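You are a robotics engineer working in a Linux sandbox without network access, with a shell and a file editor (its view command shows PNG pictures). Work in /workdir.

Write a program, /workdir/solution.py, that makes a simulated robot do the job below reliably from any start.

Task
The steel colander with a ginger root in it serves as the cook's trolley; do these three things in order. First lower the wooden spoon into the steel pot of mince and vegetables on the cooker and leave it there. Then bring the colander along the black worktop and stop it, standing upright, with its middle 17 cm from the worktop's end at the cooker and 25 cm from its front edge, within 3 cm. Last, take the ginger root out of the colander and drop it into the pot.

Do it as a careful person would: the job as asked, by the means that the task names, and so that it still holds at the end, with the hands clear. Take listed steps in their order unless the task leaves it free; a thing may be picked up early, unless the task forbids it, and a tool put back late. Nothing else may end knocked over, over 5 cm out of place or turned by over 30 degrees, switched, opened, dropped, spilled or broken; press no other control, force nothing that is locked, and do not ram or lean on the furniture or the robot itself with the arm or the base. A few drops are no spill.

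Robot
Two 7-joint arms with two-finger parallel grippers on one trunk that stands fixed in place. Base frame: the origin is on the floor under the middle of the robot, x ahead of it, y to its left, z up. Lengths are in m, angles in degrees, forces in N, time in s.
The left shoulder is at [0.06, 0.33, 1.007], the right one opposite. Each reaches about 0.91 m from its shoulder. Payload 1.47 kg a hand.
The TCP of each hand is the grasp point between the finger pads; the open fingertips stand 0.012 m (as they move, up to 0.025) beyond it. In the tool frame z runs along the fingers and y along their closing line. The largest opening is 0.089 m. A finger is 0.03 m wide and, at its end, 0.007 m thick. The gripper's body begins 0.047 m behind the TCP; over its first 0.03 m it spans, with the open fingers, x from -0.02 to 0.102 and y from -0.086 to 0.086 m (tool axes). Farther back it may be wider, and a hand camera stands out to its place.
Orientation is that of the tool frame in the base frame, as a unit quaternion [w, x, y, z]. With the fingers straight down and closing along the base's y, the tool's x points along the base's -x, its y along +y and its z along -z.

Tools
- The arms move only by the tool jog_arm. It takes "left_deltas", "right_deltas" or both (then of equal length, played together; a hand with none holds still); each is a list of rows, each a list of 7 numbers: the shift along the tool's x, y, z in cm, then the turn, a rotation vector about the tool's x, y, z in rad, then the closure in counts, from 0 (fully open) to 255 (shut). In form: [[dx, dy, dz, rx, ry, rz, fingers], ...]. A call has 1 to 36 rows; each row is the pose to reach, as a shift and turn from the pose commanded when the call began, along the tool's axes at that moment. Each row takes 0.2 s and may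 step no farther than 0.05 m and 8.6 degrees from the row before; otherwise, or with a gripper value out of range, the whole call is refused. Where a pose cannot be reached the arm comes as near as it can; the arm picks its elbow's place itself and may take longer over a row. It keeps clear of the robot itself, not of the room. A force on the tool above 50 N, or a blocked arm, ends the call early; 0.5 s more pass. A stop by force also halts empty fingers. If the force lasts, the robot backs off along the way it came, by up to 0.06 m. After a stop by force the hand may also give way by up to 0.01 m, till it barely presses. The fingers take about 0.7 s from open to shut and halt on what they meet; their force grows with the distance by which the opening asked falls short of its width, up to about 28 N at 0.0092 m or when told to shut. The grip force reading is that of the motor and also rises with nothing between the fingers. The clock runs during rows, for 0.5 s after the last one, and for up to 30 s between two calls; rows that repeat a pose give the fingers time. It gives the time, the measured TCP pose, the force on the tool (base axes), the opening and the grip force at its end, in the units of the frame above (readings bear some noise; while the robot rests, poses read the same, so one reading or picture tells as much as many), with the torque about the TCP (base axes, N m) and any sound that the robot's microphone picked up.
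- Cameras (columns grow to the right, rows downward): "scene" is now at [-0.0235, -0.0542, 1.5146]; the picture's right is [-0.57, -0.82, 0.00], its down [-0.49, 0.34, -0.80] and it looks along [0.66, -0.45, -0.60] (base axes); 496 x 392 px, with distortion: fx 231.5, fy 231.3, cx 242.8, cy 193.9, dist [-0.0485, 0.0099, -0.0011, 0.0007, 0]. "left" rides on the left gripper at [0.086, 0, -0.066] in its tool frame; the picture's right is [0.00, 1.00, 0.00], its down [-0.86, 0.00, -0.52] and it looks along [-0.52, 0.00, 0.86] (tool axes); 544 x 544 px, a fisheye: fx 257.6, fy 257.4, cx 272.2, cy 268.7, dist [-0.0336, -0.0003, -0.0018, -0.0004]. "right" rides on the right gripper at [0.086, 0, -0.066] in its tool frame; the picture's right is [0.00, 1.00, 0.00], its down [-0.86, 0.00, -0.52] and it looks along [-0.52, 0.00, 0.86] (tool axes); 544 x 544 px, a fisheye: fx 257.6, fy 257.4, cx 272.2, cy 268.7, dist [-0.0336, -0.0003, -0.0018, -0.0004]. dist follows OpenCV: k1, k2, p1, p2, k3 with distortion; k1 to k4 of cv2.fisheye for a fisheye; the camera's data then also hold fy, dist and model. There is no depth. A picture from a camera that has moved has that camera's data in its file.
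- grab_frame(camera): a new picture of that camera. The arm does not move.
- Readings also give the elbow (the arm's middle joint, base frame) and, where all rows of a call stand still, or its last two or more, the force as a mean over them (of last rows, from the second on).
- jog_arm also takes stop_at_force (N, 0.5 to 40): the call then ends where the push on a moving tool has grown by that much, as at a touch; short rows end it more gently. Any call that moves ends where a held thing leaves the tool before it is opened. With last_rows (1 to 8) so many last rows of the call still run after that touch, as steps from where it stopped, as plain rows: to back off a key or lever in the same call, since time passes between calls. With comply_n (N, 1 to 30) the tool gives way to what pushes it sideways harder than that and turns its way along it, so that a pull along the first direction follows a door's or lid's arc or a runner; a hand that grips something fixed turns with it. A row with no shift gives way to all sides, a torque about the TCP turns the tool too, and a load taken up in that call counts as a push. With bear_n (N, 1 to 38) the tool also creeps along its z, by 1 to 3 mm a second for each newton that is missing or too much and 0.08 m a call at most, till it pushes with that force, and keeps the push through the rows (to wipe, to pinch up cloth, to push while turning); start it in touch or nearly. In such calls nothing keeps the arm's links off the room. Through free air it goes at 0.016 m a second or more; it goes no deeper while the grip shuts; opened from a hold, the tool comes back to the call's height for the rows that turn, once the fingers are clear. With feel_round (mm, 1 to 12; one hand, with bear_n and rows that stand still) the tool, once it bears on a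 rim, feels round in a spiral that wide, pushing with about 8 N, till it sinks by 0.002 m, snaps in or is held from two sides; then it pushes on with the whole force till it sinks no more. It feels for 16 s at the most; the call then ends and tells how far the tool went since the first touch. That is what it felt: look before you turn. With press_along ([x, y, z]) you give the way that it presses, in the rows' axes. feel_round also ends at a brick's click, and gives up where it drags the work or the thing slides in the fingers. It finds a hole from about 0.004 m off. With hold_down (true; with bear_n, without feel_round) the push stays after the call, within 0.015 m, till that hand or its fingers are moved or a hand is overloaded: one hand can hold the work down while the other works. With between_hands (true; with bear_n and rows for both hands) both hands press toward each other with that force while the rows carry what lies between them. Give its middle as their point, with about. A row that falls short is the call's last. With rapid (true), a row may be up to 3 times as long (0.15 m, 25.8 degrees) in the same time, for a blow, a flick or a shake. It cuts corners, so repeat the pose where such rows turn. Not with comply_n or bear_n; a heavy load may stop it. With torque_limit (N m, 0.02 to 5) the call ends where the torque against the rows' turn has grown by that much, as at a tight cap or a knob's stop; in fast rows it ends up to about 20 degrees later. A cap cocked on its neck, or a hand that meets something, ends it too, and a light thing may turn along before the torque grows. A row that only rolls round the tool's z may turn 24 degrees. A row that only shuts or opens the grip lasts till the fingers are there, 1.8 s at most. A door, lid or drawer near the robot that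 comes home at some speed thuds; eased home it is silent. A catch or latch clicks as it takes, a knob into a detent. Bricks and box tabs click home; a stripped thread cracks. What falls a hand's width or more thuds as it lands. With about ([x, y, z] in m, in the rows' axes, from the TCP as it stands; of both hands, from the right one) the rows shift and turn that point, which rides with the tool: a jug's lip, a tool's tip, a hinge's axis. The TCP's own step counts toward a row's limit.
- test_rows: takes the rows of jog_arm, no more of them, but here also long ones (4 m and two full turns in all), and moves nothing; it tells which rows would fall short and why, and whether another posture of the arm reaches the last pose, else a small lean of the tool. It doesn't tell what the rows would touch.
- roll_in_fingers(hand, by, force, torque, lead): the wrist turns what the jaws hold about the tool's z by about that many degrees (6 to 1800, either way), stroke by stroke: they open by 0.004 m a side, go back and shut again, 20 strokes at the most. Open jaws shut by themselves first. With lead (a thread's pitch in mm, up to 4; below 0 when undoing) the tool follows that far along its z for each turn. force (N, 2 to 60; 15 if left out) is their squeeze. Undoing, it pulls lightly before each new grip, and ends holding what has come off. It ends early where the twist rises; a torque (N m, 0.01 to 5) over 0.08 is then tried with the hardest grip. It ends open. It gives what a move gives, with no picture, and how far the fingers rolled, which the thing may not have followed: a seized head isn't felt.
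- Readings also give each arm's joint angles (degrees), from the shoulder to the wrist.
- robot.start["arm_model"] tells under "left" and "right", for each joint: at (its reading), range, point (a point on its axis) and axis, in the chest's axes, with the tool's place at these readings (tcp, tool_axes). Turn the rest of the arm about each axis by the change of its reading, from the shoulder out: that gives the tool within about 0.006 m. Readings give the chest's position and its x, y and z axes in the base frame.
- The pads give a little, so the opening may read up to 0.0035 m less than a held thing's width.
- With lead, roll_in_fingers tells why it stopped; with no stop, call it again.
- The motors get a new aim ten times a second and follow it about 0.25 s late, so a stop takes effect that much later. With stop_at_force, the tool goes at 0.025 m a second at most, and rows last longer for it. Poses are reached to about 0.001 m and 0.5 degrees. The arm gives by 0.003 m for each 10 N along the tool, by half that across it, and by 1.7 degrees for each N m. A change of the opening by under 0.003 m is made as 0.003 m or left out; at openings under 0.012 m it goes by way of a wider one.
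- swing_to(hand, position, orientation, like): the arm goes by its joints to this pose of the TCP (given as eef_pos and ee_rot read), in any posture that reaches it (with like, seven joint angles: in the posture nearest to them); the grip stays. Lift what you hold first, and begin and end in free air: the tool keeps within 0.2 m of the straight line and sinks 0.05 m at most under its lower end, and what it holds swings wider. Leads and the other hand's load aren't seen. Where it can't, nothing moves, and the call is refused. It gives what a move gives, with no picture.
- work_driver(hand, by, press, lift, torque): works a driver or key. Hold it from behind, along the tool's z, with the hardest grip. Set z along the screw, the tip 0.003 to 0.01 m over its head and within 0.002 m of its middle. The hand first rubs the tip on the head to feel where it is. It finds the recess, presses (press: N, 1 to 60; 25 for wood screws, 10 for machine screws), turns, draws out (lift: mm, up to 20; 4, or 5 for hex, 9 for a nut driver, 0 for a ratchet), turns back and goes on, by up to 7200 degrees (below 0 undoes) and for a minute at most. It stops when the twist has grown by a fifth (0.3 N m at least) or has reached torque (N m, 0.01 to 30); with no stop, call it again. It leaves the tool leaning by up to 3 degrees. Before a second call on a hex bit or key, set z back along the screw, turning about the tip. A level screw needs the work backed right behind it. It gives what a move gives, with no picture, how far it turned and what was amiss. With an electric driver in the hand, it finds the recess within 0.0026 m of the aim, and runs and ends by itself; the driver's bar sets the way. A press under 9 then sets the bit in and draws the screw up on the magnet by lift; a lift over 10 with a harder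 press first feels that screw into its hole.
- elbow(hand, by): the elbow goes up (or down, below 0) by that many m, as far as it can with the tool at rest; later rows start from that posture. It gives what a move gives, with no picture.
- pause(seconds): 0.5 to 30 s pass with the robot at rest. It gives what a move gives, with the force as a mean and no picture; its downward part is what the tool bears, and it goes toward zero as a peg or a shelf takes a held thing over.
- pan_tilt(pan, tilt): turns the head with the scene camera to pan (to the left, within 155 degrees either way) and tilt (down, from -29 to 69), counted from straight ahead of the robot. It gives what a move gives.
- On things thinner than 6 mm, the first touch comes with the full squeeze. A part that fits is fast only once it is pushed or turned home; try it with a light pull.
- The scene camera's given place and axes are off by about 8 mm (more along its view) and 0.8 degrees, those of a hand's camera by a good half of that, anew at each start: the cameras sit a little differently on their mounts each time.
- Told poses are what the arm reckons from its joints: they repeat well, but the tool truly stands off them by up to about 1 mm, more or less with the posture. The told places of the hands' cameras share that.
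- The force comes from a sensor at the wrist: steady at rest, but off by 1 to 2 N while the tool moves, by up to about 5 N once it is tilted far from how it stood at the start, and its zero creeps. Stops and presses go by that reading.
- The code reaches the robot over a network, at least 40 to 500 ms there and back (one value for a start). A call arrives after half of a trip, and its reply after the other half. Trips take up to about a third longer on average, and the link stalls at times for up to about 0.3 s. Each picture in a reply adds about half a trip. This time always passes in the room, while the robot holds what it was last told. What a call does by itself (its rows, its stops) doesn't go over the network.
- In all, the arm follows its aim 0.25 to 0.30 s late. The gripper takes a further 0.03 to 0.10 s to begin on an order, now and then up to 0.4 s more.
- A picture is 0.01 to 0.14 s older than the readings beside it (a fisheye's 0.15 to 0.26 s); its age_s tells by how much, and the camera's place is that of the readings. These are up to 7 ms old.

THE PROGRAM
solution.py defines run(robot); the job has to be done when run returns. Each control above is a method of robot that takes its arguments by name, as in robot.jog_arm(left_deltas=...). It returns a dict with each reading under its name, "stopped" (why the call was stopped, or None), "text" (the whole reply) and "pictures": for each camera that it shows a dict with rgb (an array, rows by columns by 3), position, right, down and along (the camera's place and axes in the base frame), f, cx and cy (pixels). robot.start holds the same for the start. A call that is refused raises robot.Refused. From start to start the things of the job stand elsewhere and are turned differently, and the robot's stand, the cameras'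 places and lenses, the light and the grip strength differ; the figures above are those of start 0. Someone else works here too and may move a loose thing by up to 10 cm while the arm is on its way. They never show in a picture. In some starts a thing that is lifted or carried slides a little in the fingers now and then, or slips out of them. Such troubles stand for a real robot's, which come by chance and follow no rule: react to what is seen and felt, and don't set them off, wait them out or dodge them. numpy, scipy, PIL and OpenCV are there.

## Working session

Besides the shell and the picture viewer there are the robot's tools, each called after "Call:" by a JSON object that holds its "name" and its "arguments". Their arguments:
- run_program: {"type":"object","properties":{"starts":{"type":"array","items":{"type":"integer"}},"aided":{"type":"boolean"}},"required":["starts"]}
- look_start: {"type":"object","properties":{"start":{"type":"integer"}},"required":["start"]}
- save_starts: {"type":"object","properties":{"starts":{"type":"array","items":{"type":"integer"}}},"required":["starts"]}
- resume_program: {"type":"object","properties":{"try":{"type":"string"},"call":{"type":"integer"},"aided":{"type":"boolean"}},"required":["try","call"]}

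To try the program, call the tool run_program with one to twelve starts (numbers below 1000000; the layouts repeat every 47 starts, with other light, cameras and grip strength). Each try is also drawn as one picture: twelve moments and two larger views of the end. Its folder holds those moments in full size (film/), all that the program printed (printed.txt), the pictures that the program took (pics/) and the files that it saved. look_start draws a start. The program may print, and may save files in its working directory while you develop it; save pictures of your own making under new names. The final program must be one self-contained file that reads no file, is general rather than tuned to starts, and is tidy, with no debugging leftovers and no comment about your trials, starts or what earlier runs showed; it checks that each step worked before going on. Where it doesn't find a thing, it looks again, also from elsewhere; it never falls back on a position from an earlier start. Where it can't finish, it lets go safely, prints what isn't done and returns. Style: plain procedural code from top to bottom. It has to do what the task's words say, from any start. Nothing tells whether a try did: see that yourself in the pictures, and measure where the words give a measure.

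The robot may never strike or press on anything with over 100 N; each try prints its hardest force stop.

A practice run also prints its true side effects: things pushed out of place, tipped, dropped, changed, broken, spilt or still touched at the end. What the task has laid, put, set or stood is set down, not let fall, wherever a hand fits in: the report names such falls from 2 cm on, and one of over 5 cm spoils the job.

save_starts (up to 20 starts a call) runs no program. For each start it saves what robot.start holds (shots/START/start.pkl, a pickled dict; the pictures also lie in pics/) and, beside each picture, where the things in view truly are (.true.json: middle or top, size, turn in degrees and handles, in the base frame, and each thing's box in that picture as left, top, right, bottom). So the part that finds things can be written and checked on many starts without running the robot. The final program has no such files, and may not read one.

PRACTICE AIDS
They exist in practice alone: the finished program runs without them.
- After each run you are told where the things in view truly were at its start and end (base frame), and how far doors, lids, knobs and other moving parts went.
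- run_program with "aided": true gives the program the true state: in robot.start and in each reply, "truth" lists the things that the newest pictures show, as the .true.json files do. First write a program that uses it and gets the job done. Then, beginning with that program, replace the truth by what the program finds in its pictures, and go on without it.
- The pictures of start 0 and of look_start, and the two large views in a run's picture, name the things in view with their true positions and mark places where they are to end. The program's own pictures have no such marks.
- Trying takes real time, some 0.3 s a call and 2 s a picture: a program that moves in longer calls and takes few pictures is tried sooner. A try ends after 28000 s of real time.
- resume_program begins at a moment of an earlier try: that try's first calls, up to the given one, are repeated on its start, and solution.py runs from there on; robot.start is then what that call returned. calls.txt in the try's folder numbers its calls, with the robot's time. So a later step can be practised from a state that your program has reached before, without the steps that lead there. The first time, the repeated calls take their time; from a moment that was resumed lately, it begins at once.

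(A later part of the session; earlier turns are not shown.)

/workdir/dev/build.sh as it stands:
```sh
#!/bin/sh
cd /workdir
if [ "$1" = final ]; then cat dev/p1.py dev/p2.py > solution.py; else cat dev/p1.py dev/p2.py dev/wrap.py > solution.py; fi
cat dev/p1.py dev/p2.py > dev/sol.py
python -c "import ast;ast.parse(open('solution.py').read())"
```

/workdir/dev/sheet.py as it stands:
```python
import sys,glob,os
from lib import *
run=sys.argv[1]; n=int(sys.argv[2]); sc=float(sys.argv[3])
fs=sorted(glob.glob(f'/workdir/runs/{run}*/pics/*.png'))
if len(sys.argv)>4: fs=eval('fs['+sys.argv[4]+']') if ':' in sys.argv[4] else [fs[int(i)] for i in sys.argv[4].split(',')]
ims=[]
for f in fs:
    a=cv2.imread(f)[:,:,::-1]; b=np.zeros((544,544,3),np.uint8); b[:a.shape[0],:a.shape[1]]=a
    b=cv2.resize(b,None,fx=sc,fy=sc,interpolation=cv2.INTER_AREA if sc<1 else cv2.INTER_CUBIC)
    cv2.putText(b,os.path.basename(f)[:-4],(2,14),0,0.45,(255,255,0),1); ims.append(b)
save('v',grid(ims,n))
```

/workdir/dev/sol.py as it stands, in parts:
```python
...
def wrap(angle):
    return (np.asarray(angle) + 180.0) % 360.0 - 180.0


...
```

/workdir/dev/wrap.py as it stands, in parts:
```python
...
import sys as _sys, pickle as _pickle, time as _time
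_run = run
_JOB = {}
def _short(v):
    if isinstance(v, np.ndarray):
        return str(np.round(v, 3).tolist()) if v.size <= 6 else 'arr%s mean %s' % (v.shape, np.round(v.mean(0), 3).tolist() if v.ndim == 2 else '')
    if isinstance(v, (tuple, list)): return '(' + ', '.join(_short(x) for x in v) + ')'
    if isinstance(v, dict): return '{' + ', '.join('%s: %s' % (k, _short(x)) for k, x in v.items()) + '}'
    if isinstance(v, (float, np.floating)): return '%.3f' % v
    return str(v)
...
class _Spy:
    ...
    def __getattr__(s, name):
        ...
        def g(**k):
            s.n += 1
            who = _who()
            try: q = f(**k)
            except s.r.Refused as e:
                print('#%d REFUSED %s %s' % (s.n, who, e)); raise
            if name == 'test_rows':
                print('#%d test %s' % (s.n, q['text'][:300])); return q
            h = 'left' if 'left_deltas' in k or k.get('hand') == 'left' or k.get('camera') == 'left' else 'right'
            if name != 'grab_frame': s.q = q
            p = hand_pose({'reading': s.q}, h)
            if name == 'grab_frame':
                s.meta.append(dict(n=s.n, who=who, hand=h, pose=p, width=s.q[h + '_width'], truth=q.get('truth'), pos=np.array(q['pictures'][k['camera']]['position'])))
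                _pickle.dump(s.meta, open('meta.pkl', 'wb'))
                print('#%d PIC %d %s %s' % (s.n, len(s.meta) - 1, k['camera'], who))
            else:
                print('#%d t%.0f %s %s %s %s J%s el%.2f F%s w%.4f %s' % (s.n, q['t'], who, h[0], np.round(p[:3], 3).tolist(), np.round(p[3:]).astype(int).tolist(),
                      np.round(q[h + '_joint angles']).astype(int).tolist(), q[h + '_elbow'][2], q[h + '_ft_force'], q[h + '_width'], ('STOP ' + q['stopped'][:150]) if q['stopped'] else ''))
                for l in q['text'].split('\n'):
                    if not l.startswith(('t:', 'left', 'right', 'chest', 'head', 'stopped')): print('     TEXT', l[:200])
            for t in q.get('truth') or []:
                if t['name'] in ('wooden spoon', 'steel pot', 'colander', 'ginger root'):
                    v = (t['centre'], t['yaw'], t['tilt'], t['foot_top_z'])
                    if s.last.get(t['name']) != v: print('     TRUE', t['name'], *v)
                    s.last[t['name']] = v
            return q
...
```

```bash
cd /workdir; sed -n '/Done: lowering/,/#93 /p' runs/010_start0/printed.txt | cut -c1-200; cd dev; python sheet.py 010 5 0.6 16:
```

```text
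Done: lowering the spoon into the pot
#35 t75 travel<look_at<locate_colander r [0.283, -0.619, 1.221] [-52, 31, 0] J[-25, -43, -15, 121, -18, 71, 15] el1.25 F[-0.2, -1.3, 1.0] w0.0888 
#36 PIC 13 right look_at<locate_colander<load_colander
  > find_colander ([0.327, -0.682, 1.045], 0.676) (0.3s)
  > find_handles 90.000 (0.0s)
  > find_ginger None (0.0s)
  > plan_slide ([0.287, -0.462, 0.92]) (0.9s)
#37 t79 travel<slide_colander<load_colander r [0.255, -0.769, 1.143] [-40, 0, 0] J[-20, 3, -48, 85, 3, 92, -28] el1.30 F[-0.2, 0.1, 0.3] w0.0500 
#38 PIC 14 right slide_colander<load_colander<run
  > find_colander ([0.329, -0.686, 1.045], 0.610) (0.1s)
  > find_handles 90.000 (0.0s)
#39 t82 slide_colander<load_colander<run r [0.256, -0.772, 1.083] [-40, 0, -1] J[-20, 2, -47, 97, 1, 82, -27] el1.30 F[-0.1, -0.1, 0.3] w0.0500 
#40 t84 lower<slide_colander<load_colander r [0.256, -0.772, 1.053] [-40, 0, 0] J[-20, 1, -47, 102, 1, 78, -27] el1.30 F[-0.2, -0.3, 0.3] w0.0500 
  > lower 0.000 (0.0s)
#41 t85 set_fingers<slide_colander<load_colander r [0.256, -0.772, 1.053] [-40, 0, 1] J[-20, 2, -47, 101, 2, 78, -28] el1.30 F[0.2, 0.7, 1.2] w0.0137 
     TRUE colander [0.33, -0.685, 0.982] -92.0 0 [0.92, 1.045]
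     TRUE ginger root [0.421, -0.68, 0.934] -89.0 0 [0.92, 0.948]
#42 t95 slide_colander<load_colander<run r [0.216, -0.549, 1.053] [-41, 0, 0] J[-23, -46, -21, 138, -15, 86, 3] el1.25 F[-0.2, -2.0, 5.6] w0.0137 
     TRUE colander [0.291, -0.465, 0.982] -93.0 0 [0.92, 1.045]
#43 t97 set_fingers<slide_colander<load_colander r [0.216, -0.549, 1.053] [-41, 0, 0] J[-23, -46, -21, 138, -15, 86, 4] el1.25 F[0.2, -0.2, 0.2] w0.0447 
     TRUE colander [0.291, -0.464, 0.982] -93.0 0 [0.92, 1.045]
#44 t99 rise<slide_colander<load_colander r [0.217, -0.548, 1.121] [-40, 0, -1] J[-22, -43, -18, 125, -13, 96, 3] el1.26 F[0.1, -0.3, 0.0] w0.0447 
#45 t100 rise<travel<look_at r [0.216, -0.548, 1.135] [-40, 0, -1] J[-22, -42, -18, 122, -13, 98, 3] el1.26 F[-0.3, 0.0, 0.2] w0.0888 
#46 t103 travel<look_at<locate_colander r [0.281, -0.622, 1.225] [-53, 31, 0] J[-26, -43, -14, 120, -18, 71, 15] el1.26 F[-0.6, -1.6, 1.2] w0.0888 
#47 PIC 15 right look_at<locate_colander<load_colander
  > find_colander ([0.29, -0.471, 1.045], 0.467) (0.4s)
  > find_handles 87.000 (0.0s)
  > find_ginger None (0.0s)
#48 t105 travel<look_at<load_colander r [0.288, -0.668, 1.139] [-56, 31, 0] J[-28, -40, -20, 133, -21, 55, 17] el1.26 F[-0.5, -1.4, 1.4] w0.0888 
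#49 PIC 16 right look_at<load_colander<run
#50 t107 travel<look_at<load_colander r [0.36, -0.626, 1.135] [-45, 31, 0] J[-21, -36, -18, 131, -17, 53, 13] el1.27 F[-0.7, -1.9, 1.4] w0.0888 
#51 t109 travel<look_at<load_colander r [0.36, -0.626, 1.099] [-45, 31, 0] J[-22, -36, -18, 138, -18, 47, 14] el1.27 F[-0.6, -1.6, 1.0] w0.0888 
#52 PIC 17 right look_at<load_colander<run
  > find_ginger arr(1807, 3) mean [0.418, -0.688, 0.934] (0.0s)
  > plan_ginger (right, [0.418, -0.685, 0.943, 285.0, 6.0, 0.0]) (0.2s)
#53 t111 rise<travel<take_ginger r [0.361, -0.627, 1.135] [-45, 31, 0] J[-21, -36, -18, 132, -17, 52, 13] el1.27 F[-0.5, -1.8, 1.1] w0.0888 
#54 t114 travel<take_ginger<load_colander r [0.418, -0.684, 1.136] [-75, 6, 0] J[-24, 2, -20, 88, -2, 85, 31] el1.30 F[0.2, -0.4, 0.1] w0.0888 
#55 t115 travel<take_ginger<load_colander r [0.418, -0.684, 1.094] [-75, 6, 0] J[-24, 1, -19, 96, -3, 78, 32] el1.30 F[0.0, -0.3, 0.4] w0.0888 
#56 PIC 18 right take_ginger<load_colander<run
  > find_ginger arr(1816, 3) mean [0.417, -0.687, 0.934] (0.0s)
#57 t117 take_ginger<load_colander<run r [0.417, -0.684, 1.075] [-75, 6, 1] J[-24, 0, -19, 101, -3, 74, 32] el1.30 F[0.0, -0.5, 0.4] w0.0888 
#58 t119 take_ginger<load_colander<run r [0.415, -0.684, 0.979] [-75, 6, 0] J[-24, 2, -20, 114, -3, 59, 32] el1.30 F[-0.2, -0.4, 0.4] w0.0888 
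#59 PIC 19 right take_ginger<load_colander<run
#60 t122 lower<take_ginger<load_colander r [0.417, -0.682, 0.944] [-75, 6, 0] J[-24, 4, -20, 118, -2, 53, 32] el1.30 F[0.1, -0.4, 0.2] w0.0888 
  > lower 0.000 (0.0s)
#61 t124 set_fingers<take_ginger<load_colander r [0.417, -0.683, 0.944] [-75, 6, 0] J[-24, 4, -20, 118, -2, 53, 32] el1.30 F[0.2, -0.5, 0.5] w0.0655 
     TRUE ginger root [0.419, -0.681, 0.934] -89.0 0 [0.92, 0.949]
#62 PIC 20 right take_ginger<load_colander<run
#63 t127 rise<take_ginger<load_colander r [0.417, -0.682, 1.104] [-75, 6, 0] J[-24, 0, -20, 95, -3, 79, 32] el1.30 F[0.0, -0.3, 0.0] w0.0655 
     TRUE ginger root [0.419, -0.68, 1.095] -89.0 1 [1.08, 1.109]
#64 PIC 21 right take_ginger<load_colander<run
     TRUE ginger root [0.419, -0.68, 1.095] -89.0 0 [1.08, 1.109]
  > take_ginger (right, {outline: arr(73, 3) mean [0.002, 0.001, 0.01], pose: [0.416, -0.683, 0.943, 285.0, 6.0, 0.0], height: 0.023}) (0.7s)
#65 t130 set_in_colander<load_colander<run r [0.291, -0.468, 1.105] [-100, 3, 0] J[-24, -41, -3, 129, -5, 91, 74] el1.26 F[0.4, -0.4, -0.4] w0.0655 
     TRUE ginger root [0.292, -0.467, 1.096] -114.0 3 [1.079, 1.112]
#66 PIC 22 right set_in_colander<load_colander<run
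     TRUE ginger root [0.293, -0.467, 1.096] -114.0 3 [1.079, 1.112]
#67 t133 set_in_colander<load_colander<run r [0.292, -0.468, 0.986] [-100, 3, 0] J[-23, -43, -5, 150, -6, 72, 76] el1.26 F[-0.1, -0.5, -0.3] w0.0655 
     TRUE ginger root [0.294, -0.466, 0.977] -114.0 3 [0.96, 0.994]
#68 t135 lower<set_in_colander<load_colander r [0.29, -0.468, 0.966] [-100, 3, 0] J[-23, -43, -5, 153, -6, 69, 76] el1.26 F[0.2, -0.2, -0.2] w0.0655 STOP stopped in row 4 (right hand): the force on th
     TRUE ginger root [0.292, -0.467, 0.956] -114.0 0 [0.942, 0.971]
  > lower 0.019 (0.0s)
#69 t136 set_fingers<set_in_colander<load_colander r [0.291, -0.468, 0.966] [-100, 3, 0] J[-23, -43, -5, 153, -6, 69, 76] el1.26 F[0.4, -0.4, 0.4] w0.0888 
     TRUE ginger root [0.293, -0.466, 0.956] -115.0 0 [0.942, 0.97]
#70 t138 rise<set_in_colander<load_colander r [0.291, -0.468, 1.106] [-100, 3, 0] J[-23, -41, -3, 129, -5, 91, 74] el1.26 F[0.3, -0.3, 0.3] w0.0888 
#71 t140 rise<travel<look_at r [0.291, -0.468, 1.135] [-100, 3, 0] J[-23, -39, -3, 123, -5, 95, 74] el1.27 F[0.2, -0.3, 0.2] w0.0888 
#72 t144 travel<look_at<locate_colander r [0.316, -0.487, 1.224] [-31, 31, 0] J[-2, -55, -12, 126, -20, 79, 19] el1.22 F[0.2, -1.6, 0.5] w0.0888 
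#73 PIC 23 right look_at<locate_colander<load_colander
  > find_colander ([0.29, -0.469, 1.045], 0.659) (0.1s)
  > find_handles 87.000 (0.0s)
  > find_ginger arr(1653, 3) mean [0.288, -0.473, 0.952] (0.0s)
Done: having the ginger in the colander
  > plan_slide ([0.37, -0.529, 0.92], [0.428, -0.52, 0.92]) (0.9s)
#74 t149 travel<slide_colander<colander_to_goal r [0.4, -0.489, 1.143] [-100, 0, 0] J[-18, -18, -5, 106, -2, 92, 76] el1.30 F[0.3, -0.4, 0.0] w0.0500 
#75 PIC 24 right slide_colander<colander_to_goal<run
  > find_colander ([0.288, -0.468, 1.045], 0.646) (0.1s)
  > find_handles 87.000 (0.0s)
#76 t152 slide_colander<colander_to_goal<run r [0.398, -0.487, 1.083] [-100, 0, 0] J[-19, -20, -5, 118, -2, 82, 77] el1.30 F[0.4, -0.4, 0.4] w0.0500 
#77 t154 lower<slide_colander<colander_to_goal r [0.399, -0.488, 1.053] [-100, 0, 0] J[-19, -20, -5, 123, -2, 77, 77] el1.30 F[-0.2, -0.8, 0.4] w0.0500 
  > lower -0.000 (0.0s)
#78 t155 set_fingers<slide_colander<colander_to_goal r [0.399, -0.488, 1.054] [-100, 0, -1] J[-19, -20, -5, 123, -2, 78, 77] el1.30 F[1.5, 0.5, 2.6] w0.0137 
     TRUE colander [0.289, -0.466, 0.983] -92.0 0 [0.919, 1.046]
     TRUE ginger root [0.292, -0.467, 0.956] -114.0 0 [0.942, 0.971]
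#79 t160 slide_colander<colander_to_goal<run r [0.481, -0.547, 1.055] [-100, 0, 0] J[-20, -1, -8, 104, 0, 78, 73] el1.30 F[-1.3, 2.0, 5.0] w0.0132 
     TRUE colander [0.371, -0.526, 0.982] -92.0 0 [0.92, 1.045]
     TRUE ginger root [0.368, -0.525, 0.956] -115.0 0 [0.942, 0.97]
#80 t163 slide_colander<colander_to_goal<run r [0.538, -0.541, 1.056] [-100, 0, 0] J[-18, 9, -6, 92, 1, 79, 75] el1.29 F[-3.4, -0.8, 6.9] w0.0132 
     TRUE colander [0.427, -0.521, 0.983] -91.0 0 [0.92, 1.046]
     TRUE ginger root [0.422, -0.52, 0.956] -113.0 0 [0.942, 0.971]
#81 t166 set_fingers<slide_colander<colander_to_goal r [0.538, -0.541, 1.056] [-99, 0, 0] J[-18, 9, -6, 92, 1, 80, 75] el1.29 F[0.2, -0.3, -0.1] w0.0443 
     TRUE colander [0.427, -0.521, 0.982] -91.0 0 [0.92, 1.045]
     TRUE ginger root [0.422, -0.52, 0.956] -113.0 0 [0.942, 0.97]
#82 t167 rise<slide_colander<colander_to_goal r [0.537, -0.54, 1.119] [-99, 0, 1] J[-18, 9, -7, 81, 2, 89, 75] el1.29 F[0.3, -0.4, 0.2] w0.0443 
#83 t169 rise<travel<look_at r [0.537, -0.54, 1.134] [-99, 0, 1] J[-18, 10, -7, 77, 2, 92, 75] el1.29 F[0.2, -0.6, 0.1] w0.0888 
#84 t173 travel<look_at<locate_colander r [0.317, -0.484, 1.224] [-31, 31, 0] J[-6, -54, -10, 126, -17, 78, 16] el1.22 F[-0.7, -2.0, 0.9] w0.0888 
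#85 PIC 25 right look_at<locate_colander<colander_to_goal
  > find_colander ([0.424, -0.524, 1.045], 0.694) (0.1s)
  > find_handles 90.000 (0.0s)
Done: bringing the colander to its place
  > find_ginger arr(1704, 3) mean [0.419, -0.528, 0.952] (0.0s)
  > plan_ginger (right, [0.42, -0.532, 0.964, 275.0, 12.0, 0.0]) (0.1s)
#86 t177 travel<take_ginger<ginger_into_pot r [0.419, -0.533, 1.134] [-85, 12, 0] J[-21, -17, -2, 109, -11, 83, 63] el1.30 F[0.0, -1.0, 0.7] w0.0888 
#87 t178 travel<take_ginger<ginger_into_pot r [0.419, -0.533, 1.095] [-85, 12, 0] J[-21, -18, -2, 116, -11, 76, 64] el1.30 F[-0.3, -0.8, 0.9] w0.0888 
#88 PIC 26 right take_ginger<ginger_into_pot<run
  > find_ginger arr(1722, 3) mean [0.416, -0.525, 0.952] (0.0s)
#89 t180 take_ginger<ginger_into_pot<run r [0.417, -0.529, 1.076] [-85, 13, 0] J[-21, -19, -2, 120, -12, 73, 65] el1.30 F[0.0, -0.8, 1.1] w0.0888 
#90 t182 take_ginger<ginger_into_pot<run r [0.416, -0.529, 0.999] [-85, 12, 0] J[-22, -18, -2, 131, -13, 61, 67] el1.30 F[-0.2, -0.7, 0.9] w0.0888 
#91 PIC 27 right take_ginger<ginger_into_pot<run
#92 t184 lower<take_ginger<ginger_into_pot r [0.417, -0.529, 0.964] [-85, 12, 0] J[-22, -16, -2, 135, -13, 55, 68] el1.30 F[-0.3, -0.9, 0.7] w0.0888 
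  > lower 0.001 (0.0s)
#93 t187 set_fingers<take_ginger<ginger_into_pot r [0.417, -0.529, 0.965] [-85, 12, 0] J[-22, -16, -2, 135, -13, 55, 68] el1.30 F[-0.8, -1.0, 3.1] w0.0632 
```

View /workdir/dev/v.png

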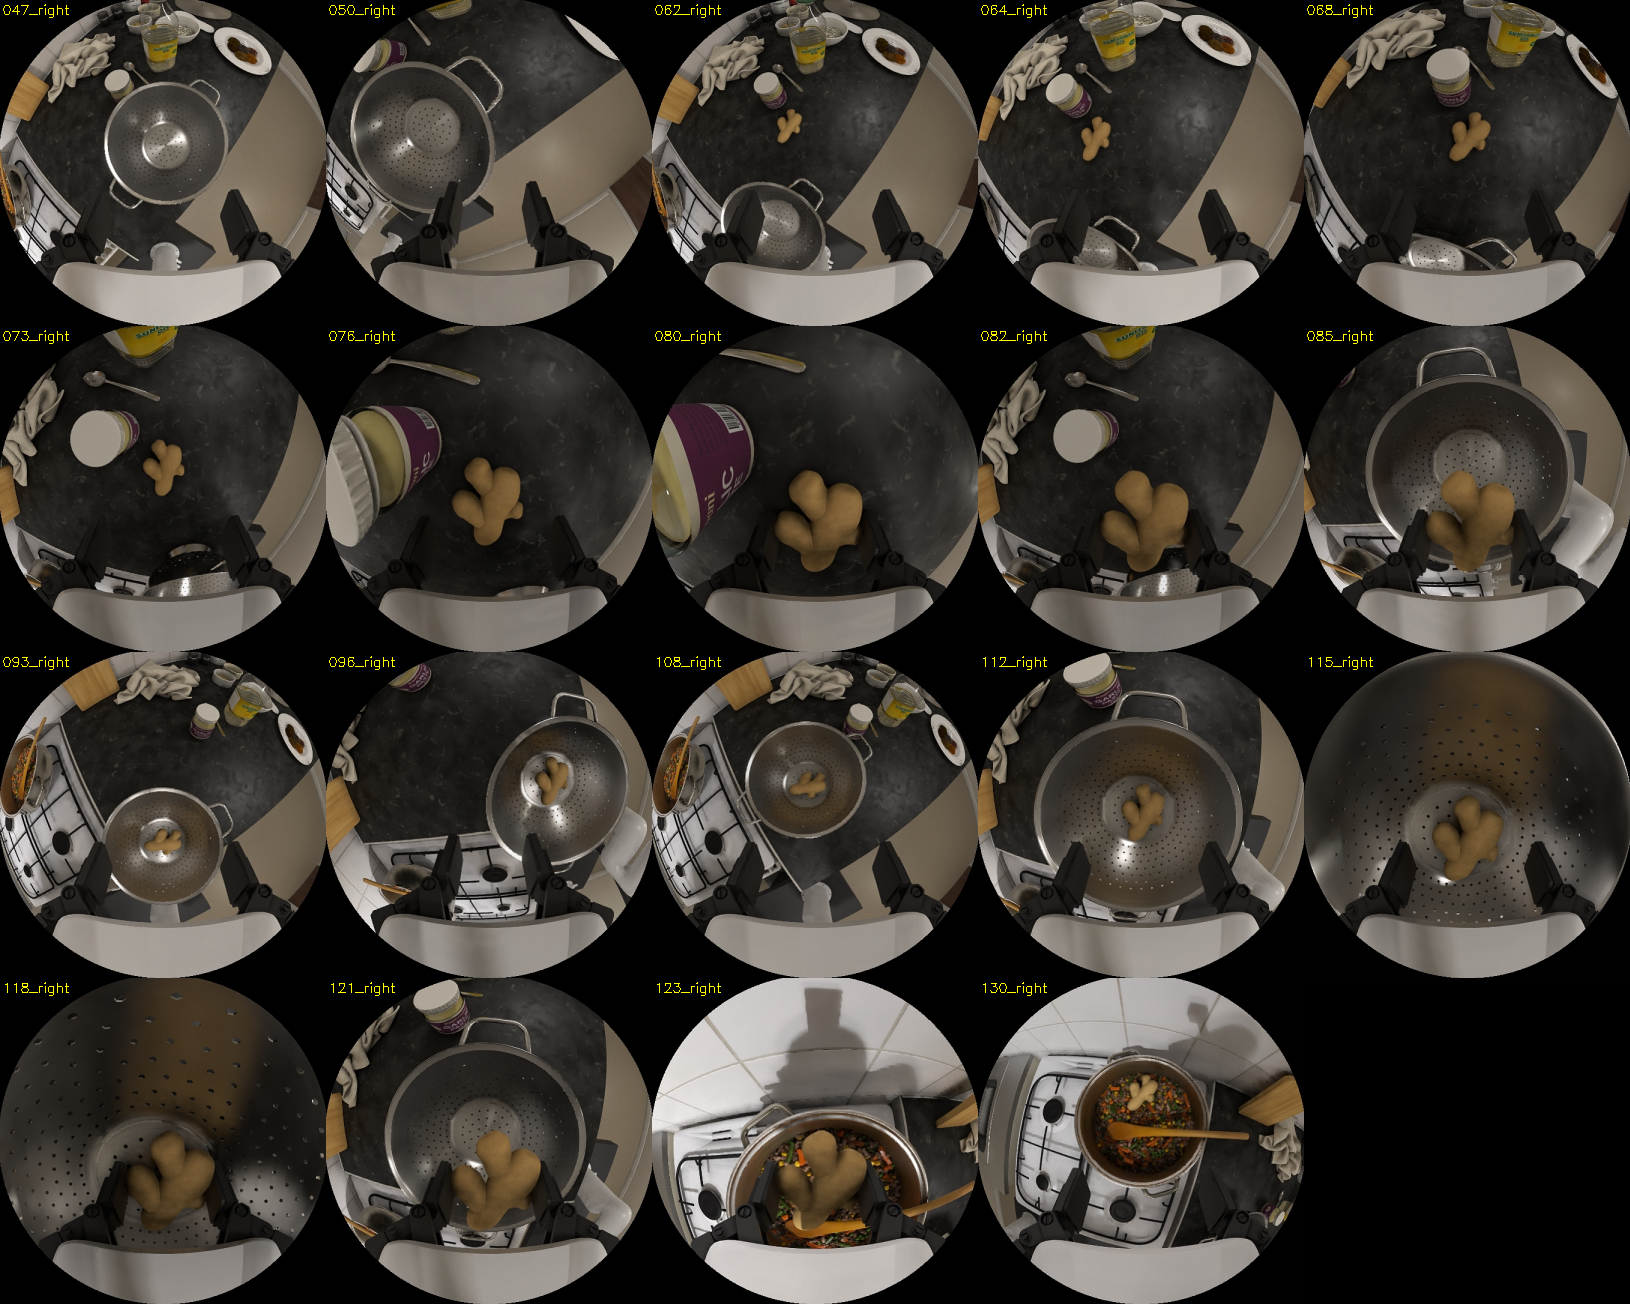

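View /workdir/runs/010_start0/film.png

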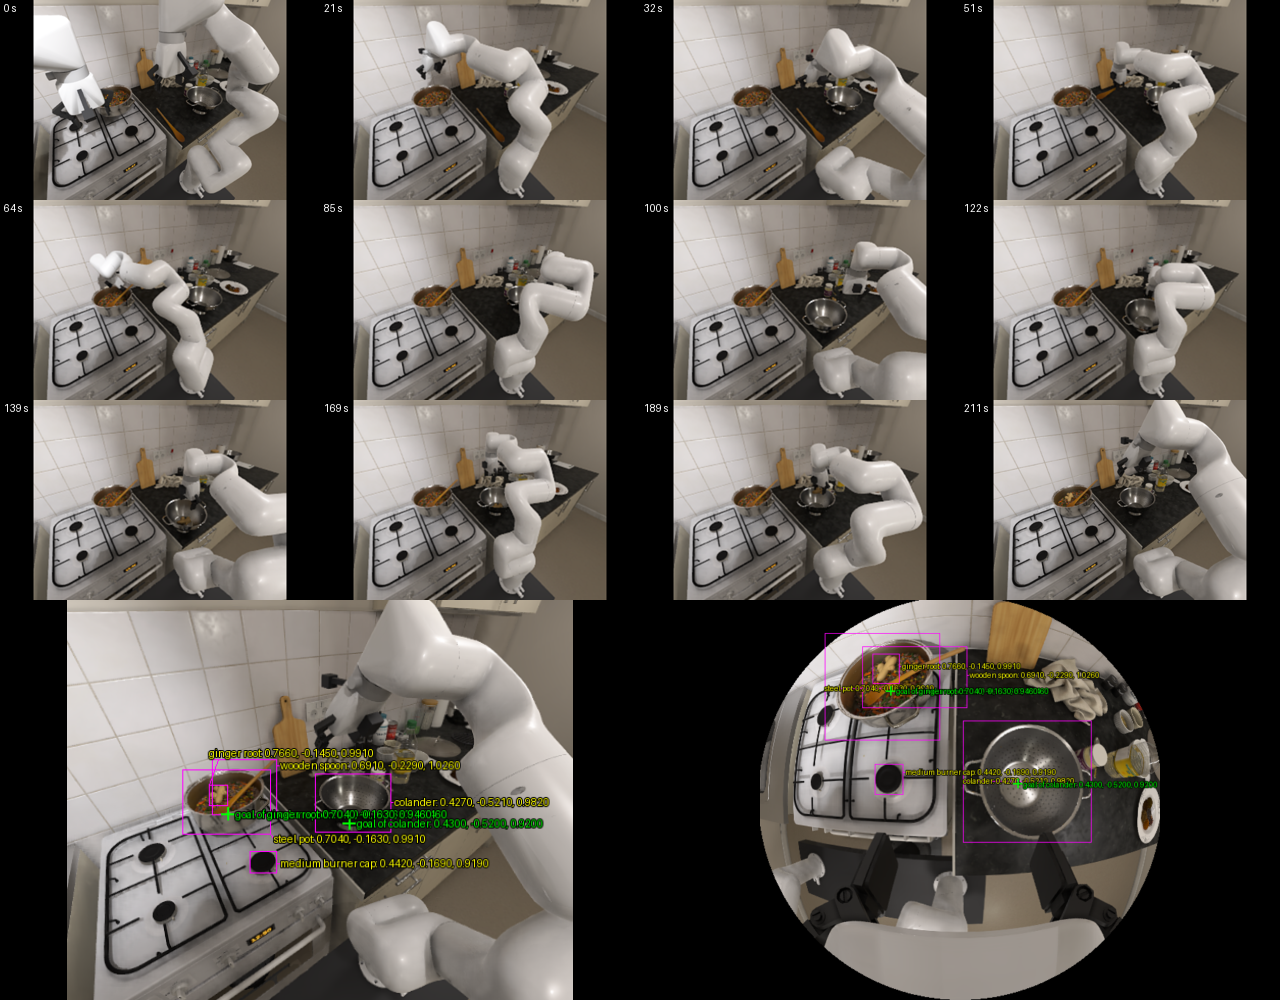

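```bash
cd /workdir; python - <<'E'
s=open('dev/wrap.py').read()
s=s.replace("_run = run\n","""_run = run
import builtins as _b
_LOG = open('log.txt', 'w')
def print(*a):
    _b.print(*a, file=_LOG, flush=True)
    t = ' '.join(map(str, a))
    if t.startswith(('Not done', 'Stopped')) or 'REFUSED' in t or ('STOP' in t and 'changed by as much' not in t): _b.print(t[:260])
""")
s=s.replace("q['stopped'][:150]","q['stopped'][:200]")
open('dev/wrap.py','w').write(s)
E
sh dev/build.sh
```

```text
(no output)
```

Call:
{"name": "run_program", "arguments": {"starts": [1,2,3,4,5,6,7,8], "aided": true}}

```text
start 1: the program ran to its end; ended at 202 s after 105 calls; force stops 0; side effects: none; picture: runs/011_start1/film.png
truly, at the start (base frame, m): wooden spoon middle [0.427, -0.383, 0.926], turned -160.0 degrees; steel pot middle [0.704, -0.113, 0.991], turned -150.0 degrees; colander middle [0.33, -0.63, 0.982], turned -90.0 degrees; ginger root middle [0.42, -0.63, 0.934], turned -90.0 degrees; medium burner cap middle [0.442, -0.119, 0.919], turned -90.0 degrees; pan support middle [0.565, -0.122, 0.918], turned -90.0 degrees; small burner cap middle [0.442, 0.167, 0.919], turned -90.0 degrees; pan support middle [0.564, 0.166, 0.918], turned -90.0 degrees; back right burner knob middle [0.273, -0.145, 0.828], turned to 0.0 degrees (shut 0.0, open 170.0); oven temperature knob middle [0.273, 0.068, 0.828], turned to 0.0 degrees (shut 0.0, open 270.0)
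truly, at the end (base frame, m): wooden spoon middle [0.685, -0.064, 1.022], turned -72.0 degrees; steel pot middle [0.704, -0.113, 0.991], turned -150.0 degrees; colander middle [0.432, -0.468, 0.982], turned -90.0 degrees; ginger root middle [0.647, -0.122, 0.988], turned -11.0 degrees; jar lid middle [0.505, -0.675, 1.02], turned -130.0 degrees; small burner cap middle [0.442, 0.167, 0.919], turned -90.0 degrees
truly, parts that move: back right burner knob turns from 0 (shut) to 170 (open) degrees: 0 at the start, 0 to 0 on the way, 0 at the end; oven temperature knob turns from 0 (shut) to 270 (open) degrees: 0 at the start, 0 to 0 on the way, 0 at the end; front right burner knob turns from 0 (shut) to 170 (open) degrees: 0 at the start, 0 to 0 on the way, 0 at the end; top drawer slides from 0 (shut) to 475 (open) mm: 0 at the start, 0 to 0 on the way, 0 at the end; second drawer slides from 0 (shut) to 475 (open) mm: 0 at the start, 0 to 0 on the way, 0 at the end

start 2: the program ran to its end; ended at 257 s after 140 calls; force stops 0; side effects: none; picture: runs/011_start2/film.png
truly, at the start (base frame, m): wooden spoon middle [0.475, 0.191, 0.926], turned 174.0 degrees; steel pot middle [0.854, 0.437, 0.991], turned -150.0 degrees; colander middle [0.48, -0.08, 0.982], turned -90.0 degrees; black worktop top [0.69, -0.56, 0.92], turned -90.0 degrees; ginger root middle [0.57, -0.08, 0.934], turned -90.0 degrees; lid middle [0.655, -0.28, 1.187], turned -120.0 degrees; jar lid middle [0.655, -0.125, 1.02], turned -130.0 degrees; garlic paste jar middle [0.655, -0.125, 0.971], turned -130.0 degrees; sunflower oil bottle middle [0.655, -0.28, 1.056], turned -120.0 degrees; front right burner knob middle [0.423, 0.33, 0.828], turned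 to 0.0 degrees (shut 0.0, open 170.0)
truly, at the end (base frame, m): wooden spoon middle [0.837, 0.387, 1.02], turned 94.0 degrees; steel pot middle [0.854, 0.437, 0.991], turned -150.0 degrees; colander middle [0.592, 0.09, 0.982], turned -91.0 degrees; black worktop top [0.69, -0.56, 0.92], turned -90.0 degrees; ginger root middle [0.775, 0.441, 0.987], turned -10.0 degrees; lid middle [0.655, -0.28, 1.187], turned -120.0 degrees; sunflower oil bottle middle [0.655, -0.28, 1.056], turned -120.0 degrees; spice plate middle [0.48, -0.55, 0.933], turned -90.0 degrees
truly, parts that move: front right burner knob turns from 0 (shut) to 170 (open) degrees: 0 at the start, 0 to 0 on the way, 0 at the end; back right burner knob turns from 0 (shut) to 170 (open) degrees: 0 at the start, 0 to 0 on the way, 0 at the end; top drawer slides from 0 (shut) to 475 (open) mm: 0 at the start, 0 to 0 on the way, 0 at the end; second drawer slides from 0 (shut) to 475 (open) mm: 0 at the start, 0 to 0 on the way, 0 at the end
#23 t49 lower_spoon<spoon_into_pot<run l [0.495, 0.191, 1.037] [-6, -6, 0] J[1, 0, 16, 104, 1, 81, 11] el1.30 F[0.2, 0.3, 0.5] w0.0000 STOP stopped in row 5 (left hand): the held thing left the tool; the commanded pose is now the measured one
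#36 t71 lower_spoon<spoon_into_pot<run l [0.502, 0.194, 1.082] [-6, -6, 0] J[2, 2, 15, 95, 1, 89, 11] el1.30 F[0.3, 0.1, -0.1] w0.0000 STOP stopped in row 7 (left hand): the held thing left the tool; the commanded pose is now the measured one

start 3: the program ran to its end; ended at 220 s after 117 calls; force stops 0; side effects: none; picture: runs/011_start3/film.png
truly, at the start (base frame, m): wooden spoon middle [0.313, -0.37, 0.926], turned 169.0 degrees; steel pot middle [0.704, -0.113, 0.991], turned -150.0 degrees; colander middle [0.33, -0.63, 0.982], turned -90.0 degrees; ginger root middle [0.42, -0.63, 0.934], turned -90.0 degrees; medium burner cap middle [0.442, -0.119, 0.919], turned -90.0 degrees; small burner cap middle [0.442, 0.167, 0.919], turned -90.0 degrees; pan support middle [0.564, -0.122, 0.918], turned -90.0 degrees; oven temperature knob middle [0.273, 0.068, 0.828], turned to 0.0 degrees (shut 0.0, open 270.0); back right burner knob middle [0.273, -0.145, 0.828], turned to 0.0 degrees (shut 0.0, open 170.0); pan support middle [0.565, 0.165, 0.918], turned -90.0 degrees; front right burner knob middle [0.273, -0.22, 0.828], turned to 0.0 degrees (shut 0.0, open 170.0)
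truly, at the end (base frame, m): wooden spoon middle [0.679, -0.159, 1.019], turned 94.0 degrees; steel pot middle [0.704, -0.113, 0.991], turned -150.0 degrees; colander middle [0.428, -0.468, 0.982], turned -89.0 degrees; ginger root middle [0.764, -0.118, 0.992], turned 8.0 degrees; jar lid middle [0.505, -0.675, 1.02], turned -130.0 degrees; small burner cap middle [0.442, 0.167, 0.919], turned -90.0 degrees
truly, parts that move: oven temperature knob turns from 0 (shut) to 270 (open) degrees: 0 at the start, 0 to 0 on the way, 0 at the end; back right burner knob turns from 0 (shut) to 170 (open) degrees: 0 at the start, 0 to 0 on the way, 0 at the end; front right burner knob turns from 0 (shut) to 170 (open) degrees: 0 at the start, 0 to 0 on the way, 0 at the end; back left burner knob turns from 0 (shut) to 170 (open) degrees: 0 at the start, 0 to 0 on the way, 0 at the end; top drawer slides from 0 (shut) to 475 (open) mm: 0 at the start, 0 to 0 on the way, 0 at the end; second drawer slides from 0 (shut) to 475 (open) mm: 0 at the start, 0 to 0 on the way, 0 at the end

start 4: the program ran to its end; ended at 209 s after 105 calls; force stops 0; side effects: none; picture: runs/011_start4/film.png
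truly, at the start (base frame, m): wooden spoon middle [0.433, -0.39, 0.926], turned -178.0 degrees; steel pot middle [0.704, -0.113, 0.991], turned -150.0 degrees; colander middle [0.33, -0.63, 0.982], turned -90.0 degrees; black worktop top [0.54, -1.11, 0.92], turned -90.0 degrees; ginger root middle [0.42, -0.63, 0.934], turned -90.0 degrees; medium burner cap middle [0.442, -0.119, 0.919], turned -90.0 degrees; pan support middle [0.564, -0.122, 0.918], turned -90.0 degrees; small burner cap middle [0.442, 0.167, 0.919], turned -90.0 degrees; back right burner knob middle [0.273, -0.145, 0.828], turned to 0.0 degrees (shut 0.0, open 170.0); oven temperature knob middle [0.273, 0.068, 0.828], turned to 0.0 degrees (shut 0.0, open 270.0); front right burner knob middle [0.273, -0.22, 0.828], turned to 0.0 degrees (shut 0.0, open 170.0)
truly, at the end (base frame, m): wooden spoon middle [0.727, -0.146, 1.017], turned 113.0 degrees; steel pot middle [0.704, -0.113, 0.991], turned -150.0 degrees; colander middle [0.436, -0.475, 0.982], turned -90.0 degrees; black worktop top [0.54, -1.11, 0.92], turned -90.0 degrees; ginger root middle [0.65, -0.135, 0.989], turned 23.0 degrees; jar lid middle [0.505, -0.675, 1.02], turned -130.0 degrees; small burner cap middle [0.442, 0.167, 0.919], turned -90.0 degrees
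truly, parts that move: back right burner knob turns from 0 (shut) to 170 (open) degrees: 0 at the start, 0 to 0 on the way, 0 at the end; oven temperature knob turns from 0 (shut) to 270 (open) degrees: 0 at the start, 0 to 0 on the way, 0 at the end; front right burner knob turns from 0 (shut) to 170 (open) degrees: 0 at the start, 0 to 0 on the way, 0 at the end; back left burner knob turns from 0 (shut) to 170 (open) degrees: 0 at the start, 0 to 0 on the way, 0 at the end; top drawer slides from 0 (shut) to 475 (open) mm: 0 at the start, 0 to 0 on the way, 0 at the end; second drawer slides from 0 (shut) to 475 (open) mm: 0 at the start, 0 to 0 on the way, 0 at the end

start 5: the program ran to its end; ended at 198 s after 105 calls; force stops 0; side effects: none; picture: runs/011_start5/film.png
truly, at the start (base frame, m): wooden spoon middle [0.503, -0.293, 0.926], turned -178.0 degrees; steel pot middle [0.704, -0.063, 0.991], turned -150.0 degrees; colander middle [0.33, -0.58, 0.982], turned -90.0 degrees; ginger root middle [0.42, -0.58, 0.934], turned -90.0 degrees; medium burner cap middle [0.442, -0.069, 0.919], turned -90.0 degrees; pan support middle [0.565, -0.072, 0.918], turned -90.0 degrees; small burner cap middle [0.442, 0.217, 0.919], turned -90.0 degrees; back right burner knob middle [0.273, -0.095, 0.828], turned to 0.0 degrees (shut 0.0, open 170.0); oven temperature knob middle [0.273, 0.118, 0.828], turned to 0.0 degrees (shut 0.0, open 270.0); jar lid middle [0.505, -0.625, 1.02], turned -130.0 degrees; front right burner knob middle [0.273, -0.17, 0.828], turned to 0.0 degrees (shut 0.0, open 170.0)
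truly, at the end (base frame, m): wooden spoon middle [0.709, -0.119, 1.022], turned 111.0 degrees; steel pot middle [0.704, -0.063, 0.991], turned -150.0 degrees; colander middle [0.434, -0.422, 0.982], turned -81.0 degrees; black worktop top [0.54, -1.06, 0.92], turned -90.0 degrees; ginger root middle [0.765, -0.049, 0.99], turned -4.0 degrees; jar lid middle [0.505, -0.625, 1.02], turned -130.0 degrees; small burner cap middle [0.442, 0.217, 0.919], turned -90.0 degrees; garlic paste jar middle [0.505, -0.625, 0.971], turned -130.0 degrees
truly, parts that move: back right burner knob turns from 0 (shut) to 170 (open) degrees: 0 at the start, 0 to 0 on the way, 0 at the end; oven temperature knob turns from 0 (shut) to 270 (open) degrees: 0 at the start, 0 to 0 on the way, 0 at the end; front right burner knob turns from 0 (shut) to 170 (open) degrees: 0 at the start, 0 to 0 on the way, 0 at the end; back left burner knob turns from 0 (shut) to 170 (open) degrees: 0 at the start, 0 to 0 on the way, 0 at the end; top drawer slides from 0 (shut) to 475 (open) mm: 0 at the start, 0 to 0 on the way, 0 at the end; second drawer slides from 0 (shut) to 475 (open) mm: 0 at the start, 0 to 0 on the way, 0 at the end; socket switch turns from -7 (shut) to 7 (open) degrees: -7 at the start, -7 to -7 on the way, -7 at the end; second socket switch turns from -7 (shut) to 7 (open) degrees: 7 at the start, 7 to 7 on the way, 7 at the end

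start 6: the program ran to its end; ended at 223 s after 108 calls; force stops 0; side effects: none; picture: runs/011_start6/film.png
truly, at the start (base frame, m): wooden spoon middle [0.526, -0.48, 0.926], turned 101.0 degrees; steel pot middle [0.704, -0.163, 0.991], turned -150.0 degrees; colander middle [0.33, -0.68, 0.982], turned -90.0 degrees; ginger root middle [0.42, -0.68, 0.934], turned -90.0 degrees; small burner cap middle [0.442, 0.117, 0.919], turned -90.0 degrees; medium burner cap middle [0.442, -0.169, 0.919], turned -90.0 degrees; oven temperature knob middle [0.273, 0.018, 0.828], turned to 0.0 degrees (shut 0.0, open 270.0); pan support middle [0.564, 0.116, 0.918], turned -90.0 degrees; pan support middle [0.565, -0.172, 0.918], turned -90.0 degrees; back left burner knob middle [0.273, 0.14, 0.828], turned to 0.0 degrees (shut 0.0, open 170.0); back right burner knob middle [0.273, -0.195, 0.828], turned to 0.0 degrees (shut 0.0, open 170.0)
truly, at the end (base frame, m): wooden spoon middle [0.691, -0.217, 1.021], turned 101.0 degrees; steel pot middle [0.704, -0.163, 0.991], turned -150.0 degrees; colander middle [0.435, -0.518, 0.982], turned -86.0 degrees; ginger root middle [0.765, -0.163, 0.992], turned -13.0 degrees; medium burner cap middle [0.442, -0.169, 0.919], turned -90.0 degrees
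truly, parts that move: oven temperature knob turns from 0 (shut) to 270 (open) degrees: 0 at the start, 0 to 0 on the way, 0 at the end; back left burner knob turns from 0 (shut) to 170 (open) degrees: 0 at the start, 0 to 0 on the way, 0 at the end; back right burner knob turns from 0 (shut) to 170 (open) degrees: 0 at the start, 0 to 0 on the way, 0 at the end; front left burner knob turns from 0 (shut) to 170 (open) degrees: 0 at the start, 0 to 0 on the way, 0 at the end; top drawer slides from 0 (shut) to 475 (open) mm: 0 at the start, 0 to 0 on the way, 0 at the end; front right burner knob turns from 0 (shut) to 170 (open) degrees: 0 at the start, 0 to 0 on the way, 0 at the end; second drawer slides from 0 (shut) to 475 (open) mm: 0 at the start, 0 to 0 on the way, 0 at the end

start 7: the program ran to its end; ended at 185 s after 87 calls; force stops 0; side effects: none; picture: runs/011_start7/film.png
truly, at the start (base frame, m): wooden spoon middle [0.435, -0.314, 0.926], turned -21.0 degrees; steel pot middle [0.754, -0.063, 0.991], turned -150.0 degrees; colander middle [0.38, -0.58, 0.982], turned -90.0 degrees; black worktop top [0.59, -1.06, 0.92], turned -90.0 degrees; ginger root middle [0.47, -0.58, 0.934], turned -90.0 degrees; medium burner cap middle [0.492, -0.069, 0.919], turned -90.0 degrees; jar lid middle [0.555, -0.625, 1.02], turned -130.0 degrees; garlic paste jar middle [0.555, -0.625, 0.971], turned -130.0 degrees; lid middle [0.555, -0.78, 1.187], turned -120.0 degrees; back right burner knob middle [0.323, -0.095, 0.828], turned to 0.0 degrees (shut 0.0, open 170.0); pan support middle [0.615, -0.072, 0.918], turned -90.0 degrees; front right burner knob middle [0.323, -0.17, 0.828], turned to 0.0 degrees (shut 0.0, open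 170.0)
truly, at the end (base frame, m): wooden spoon middle [0.699, -0.027, 1.022], turned -62.0 degrees; steel pot middle [0.754, -0.063, 0.991], turned -150.0 degrees; colander middle [0.48, -0.41, 0.982], turned -94.0 degrees; black worktop top [0.59, -1.06, 0.92], turned -90.0 degrees; ginger root middle [0.471, -0.4, 0.956], turned -65.0 degrees; jar lid middle [0.555, -0.625, 1.02], turned -130.0 degrees; small burner cap middle [0.492, 0.217, 0.919], turned -90.0 degrees
truly, parts that move: back right burner knob turns from 0 (shut) to 170 (open) degrees: 0 at the start, 0 to 0 on the way, 0 at the end; front right burner knob turns from 0 (shut) to 170 (open) degrees: 0 at the start, 0 to 0 on the way, 0 at the end; top drawer slides from 0 (shut) to 475 (open) mm: 0 at the start, 0 to 0 on the way, 0 at the end; second drawer slides from 0 (shut) to 475 (open) mm: 0 at the start, 0 to 0 on the way, 0 at the end; socket switch turns from -7 (shut) to 7 (open) degrees: -7 at the start, -7 to -7 on the way, -7 at the end; second socket switch turns from -7 (shut) to 7 (open) degrees: 7 at the start, 7 to 7 on the way, 7 at the end
Not done: dropping the ginger into the pot

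start 8: the program ran to its end; ended at 208 s after 105 calls; force stops 0; side effects: none; picture: runs/011_start8/film.png
truly, at the start (base frame, m): wooden spoon middle [0.367, -0.385, 0.926], turned -170.0 degrees; steel pot middle [0.754, -0.113, 0.991], turned -150.0 degrees; colander middle [0.38, -0.63, 0.982], turned -90.0 degrees; black worktop top [0.59, -1.11, 0.92], turned -90.0 degrees; ginger root middle [0.47, -0.63, 0.934], turned -90.0 degrees; medium burner cap middle [0.492, -0.119, 0.919], turned -90.0 degrees; small burner cap middle [0.492, 0.167, 0.919], turned -90.0 degrees; oven temperature knob middle [0.323, 0.068, 0.828], turned to 0.0 degrees (shut 0.0, open 270.0); back right burner knob middle [0.323, -0.145, 0.828], turned to 0.0 degrees (shut 0.0, open 170.0); pan support middle [0.615, -0.122, 0.918], turned -90.0 degrees; front right burner knob middle [0.323, -0.22, 0.828], turned to 0.0 degrees (shut 0.0, open 170.0)
truly, at the end (base frame, m): wooden spoon middle [0.749, -0.165, 1.02], turned 111.0 degrees; steel pot middle [0.754, -0.113, 0.991], turned -150.0 degrees; colander middle [0.48, -0.466, 0.982], turned -90.0 degrees; ginger root middle [0.821, -0.074, 0.989], turned -164.0 degrees
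truly, parts that move: oven temperature knob turns from 0 (shut) to 270 (open) degrees: 0 at the start, 0 to 0 on the way, 0 at the end; back right burner knob turns from 0 (shut) to 170 (open) degrees: 0 at the start, 0 to 0 on the way, 0 at the end; front right burner knob turns from 0 (shut) to 170 (open) degrees: 0 at the start, 0 to 0 on the way, 0 at the end; back left burner knob turns from 0 (shut) to 170 (open) degrees: 0 at the start, 0 to 0 on the way, 0 at the end; front left burner knob turns from 0 (shut) to 170 (open) degrees: 0 at the start, 0 to 0 on the way, 0 at the end; top drawer slides from 0 (shut) to 475 (open) mm: 0 at the start, 0 to 0 on the way, 0 at the end; second drawer slides from 0 (shut) to 475 (open) mm: 0 at the start, 0 to 0 on the way, 0 at the end
```

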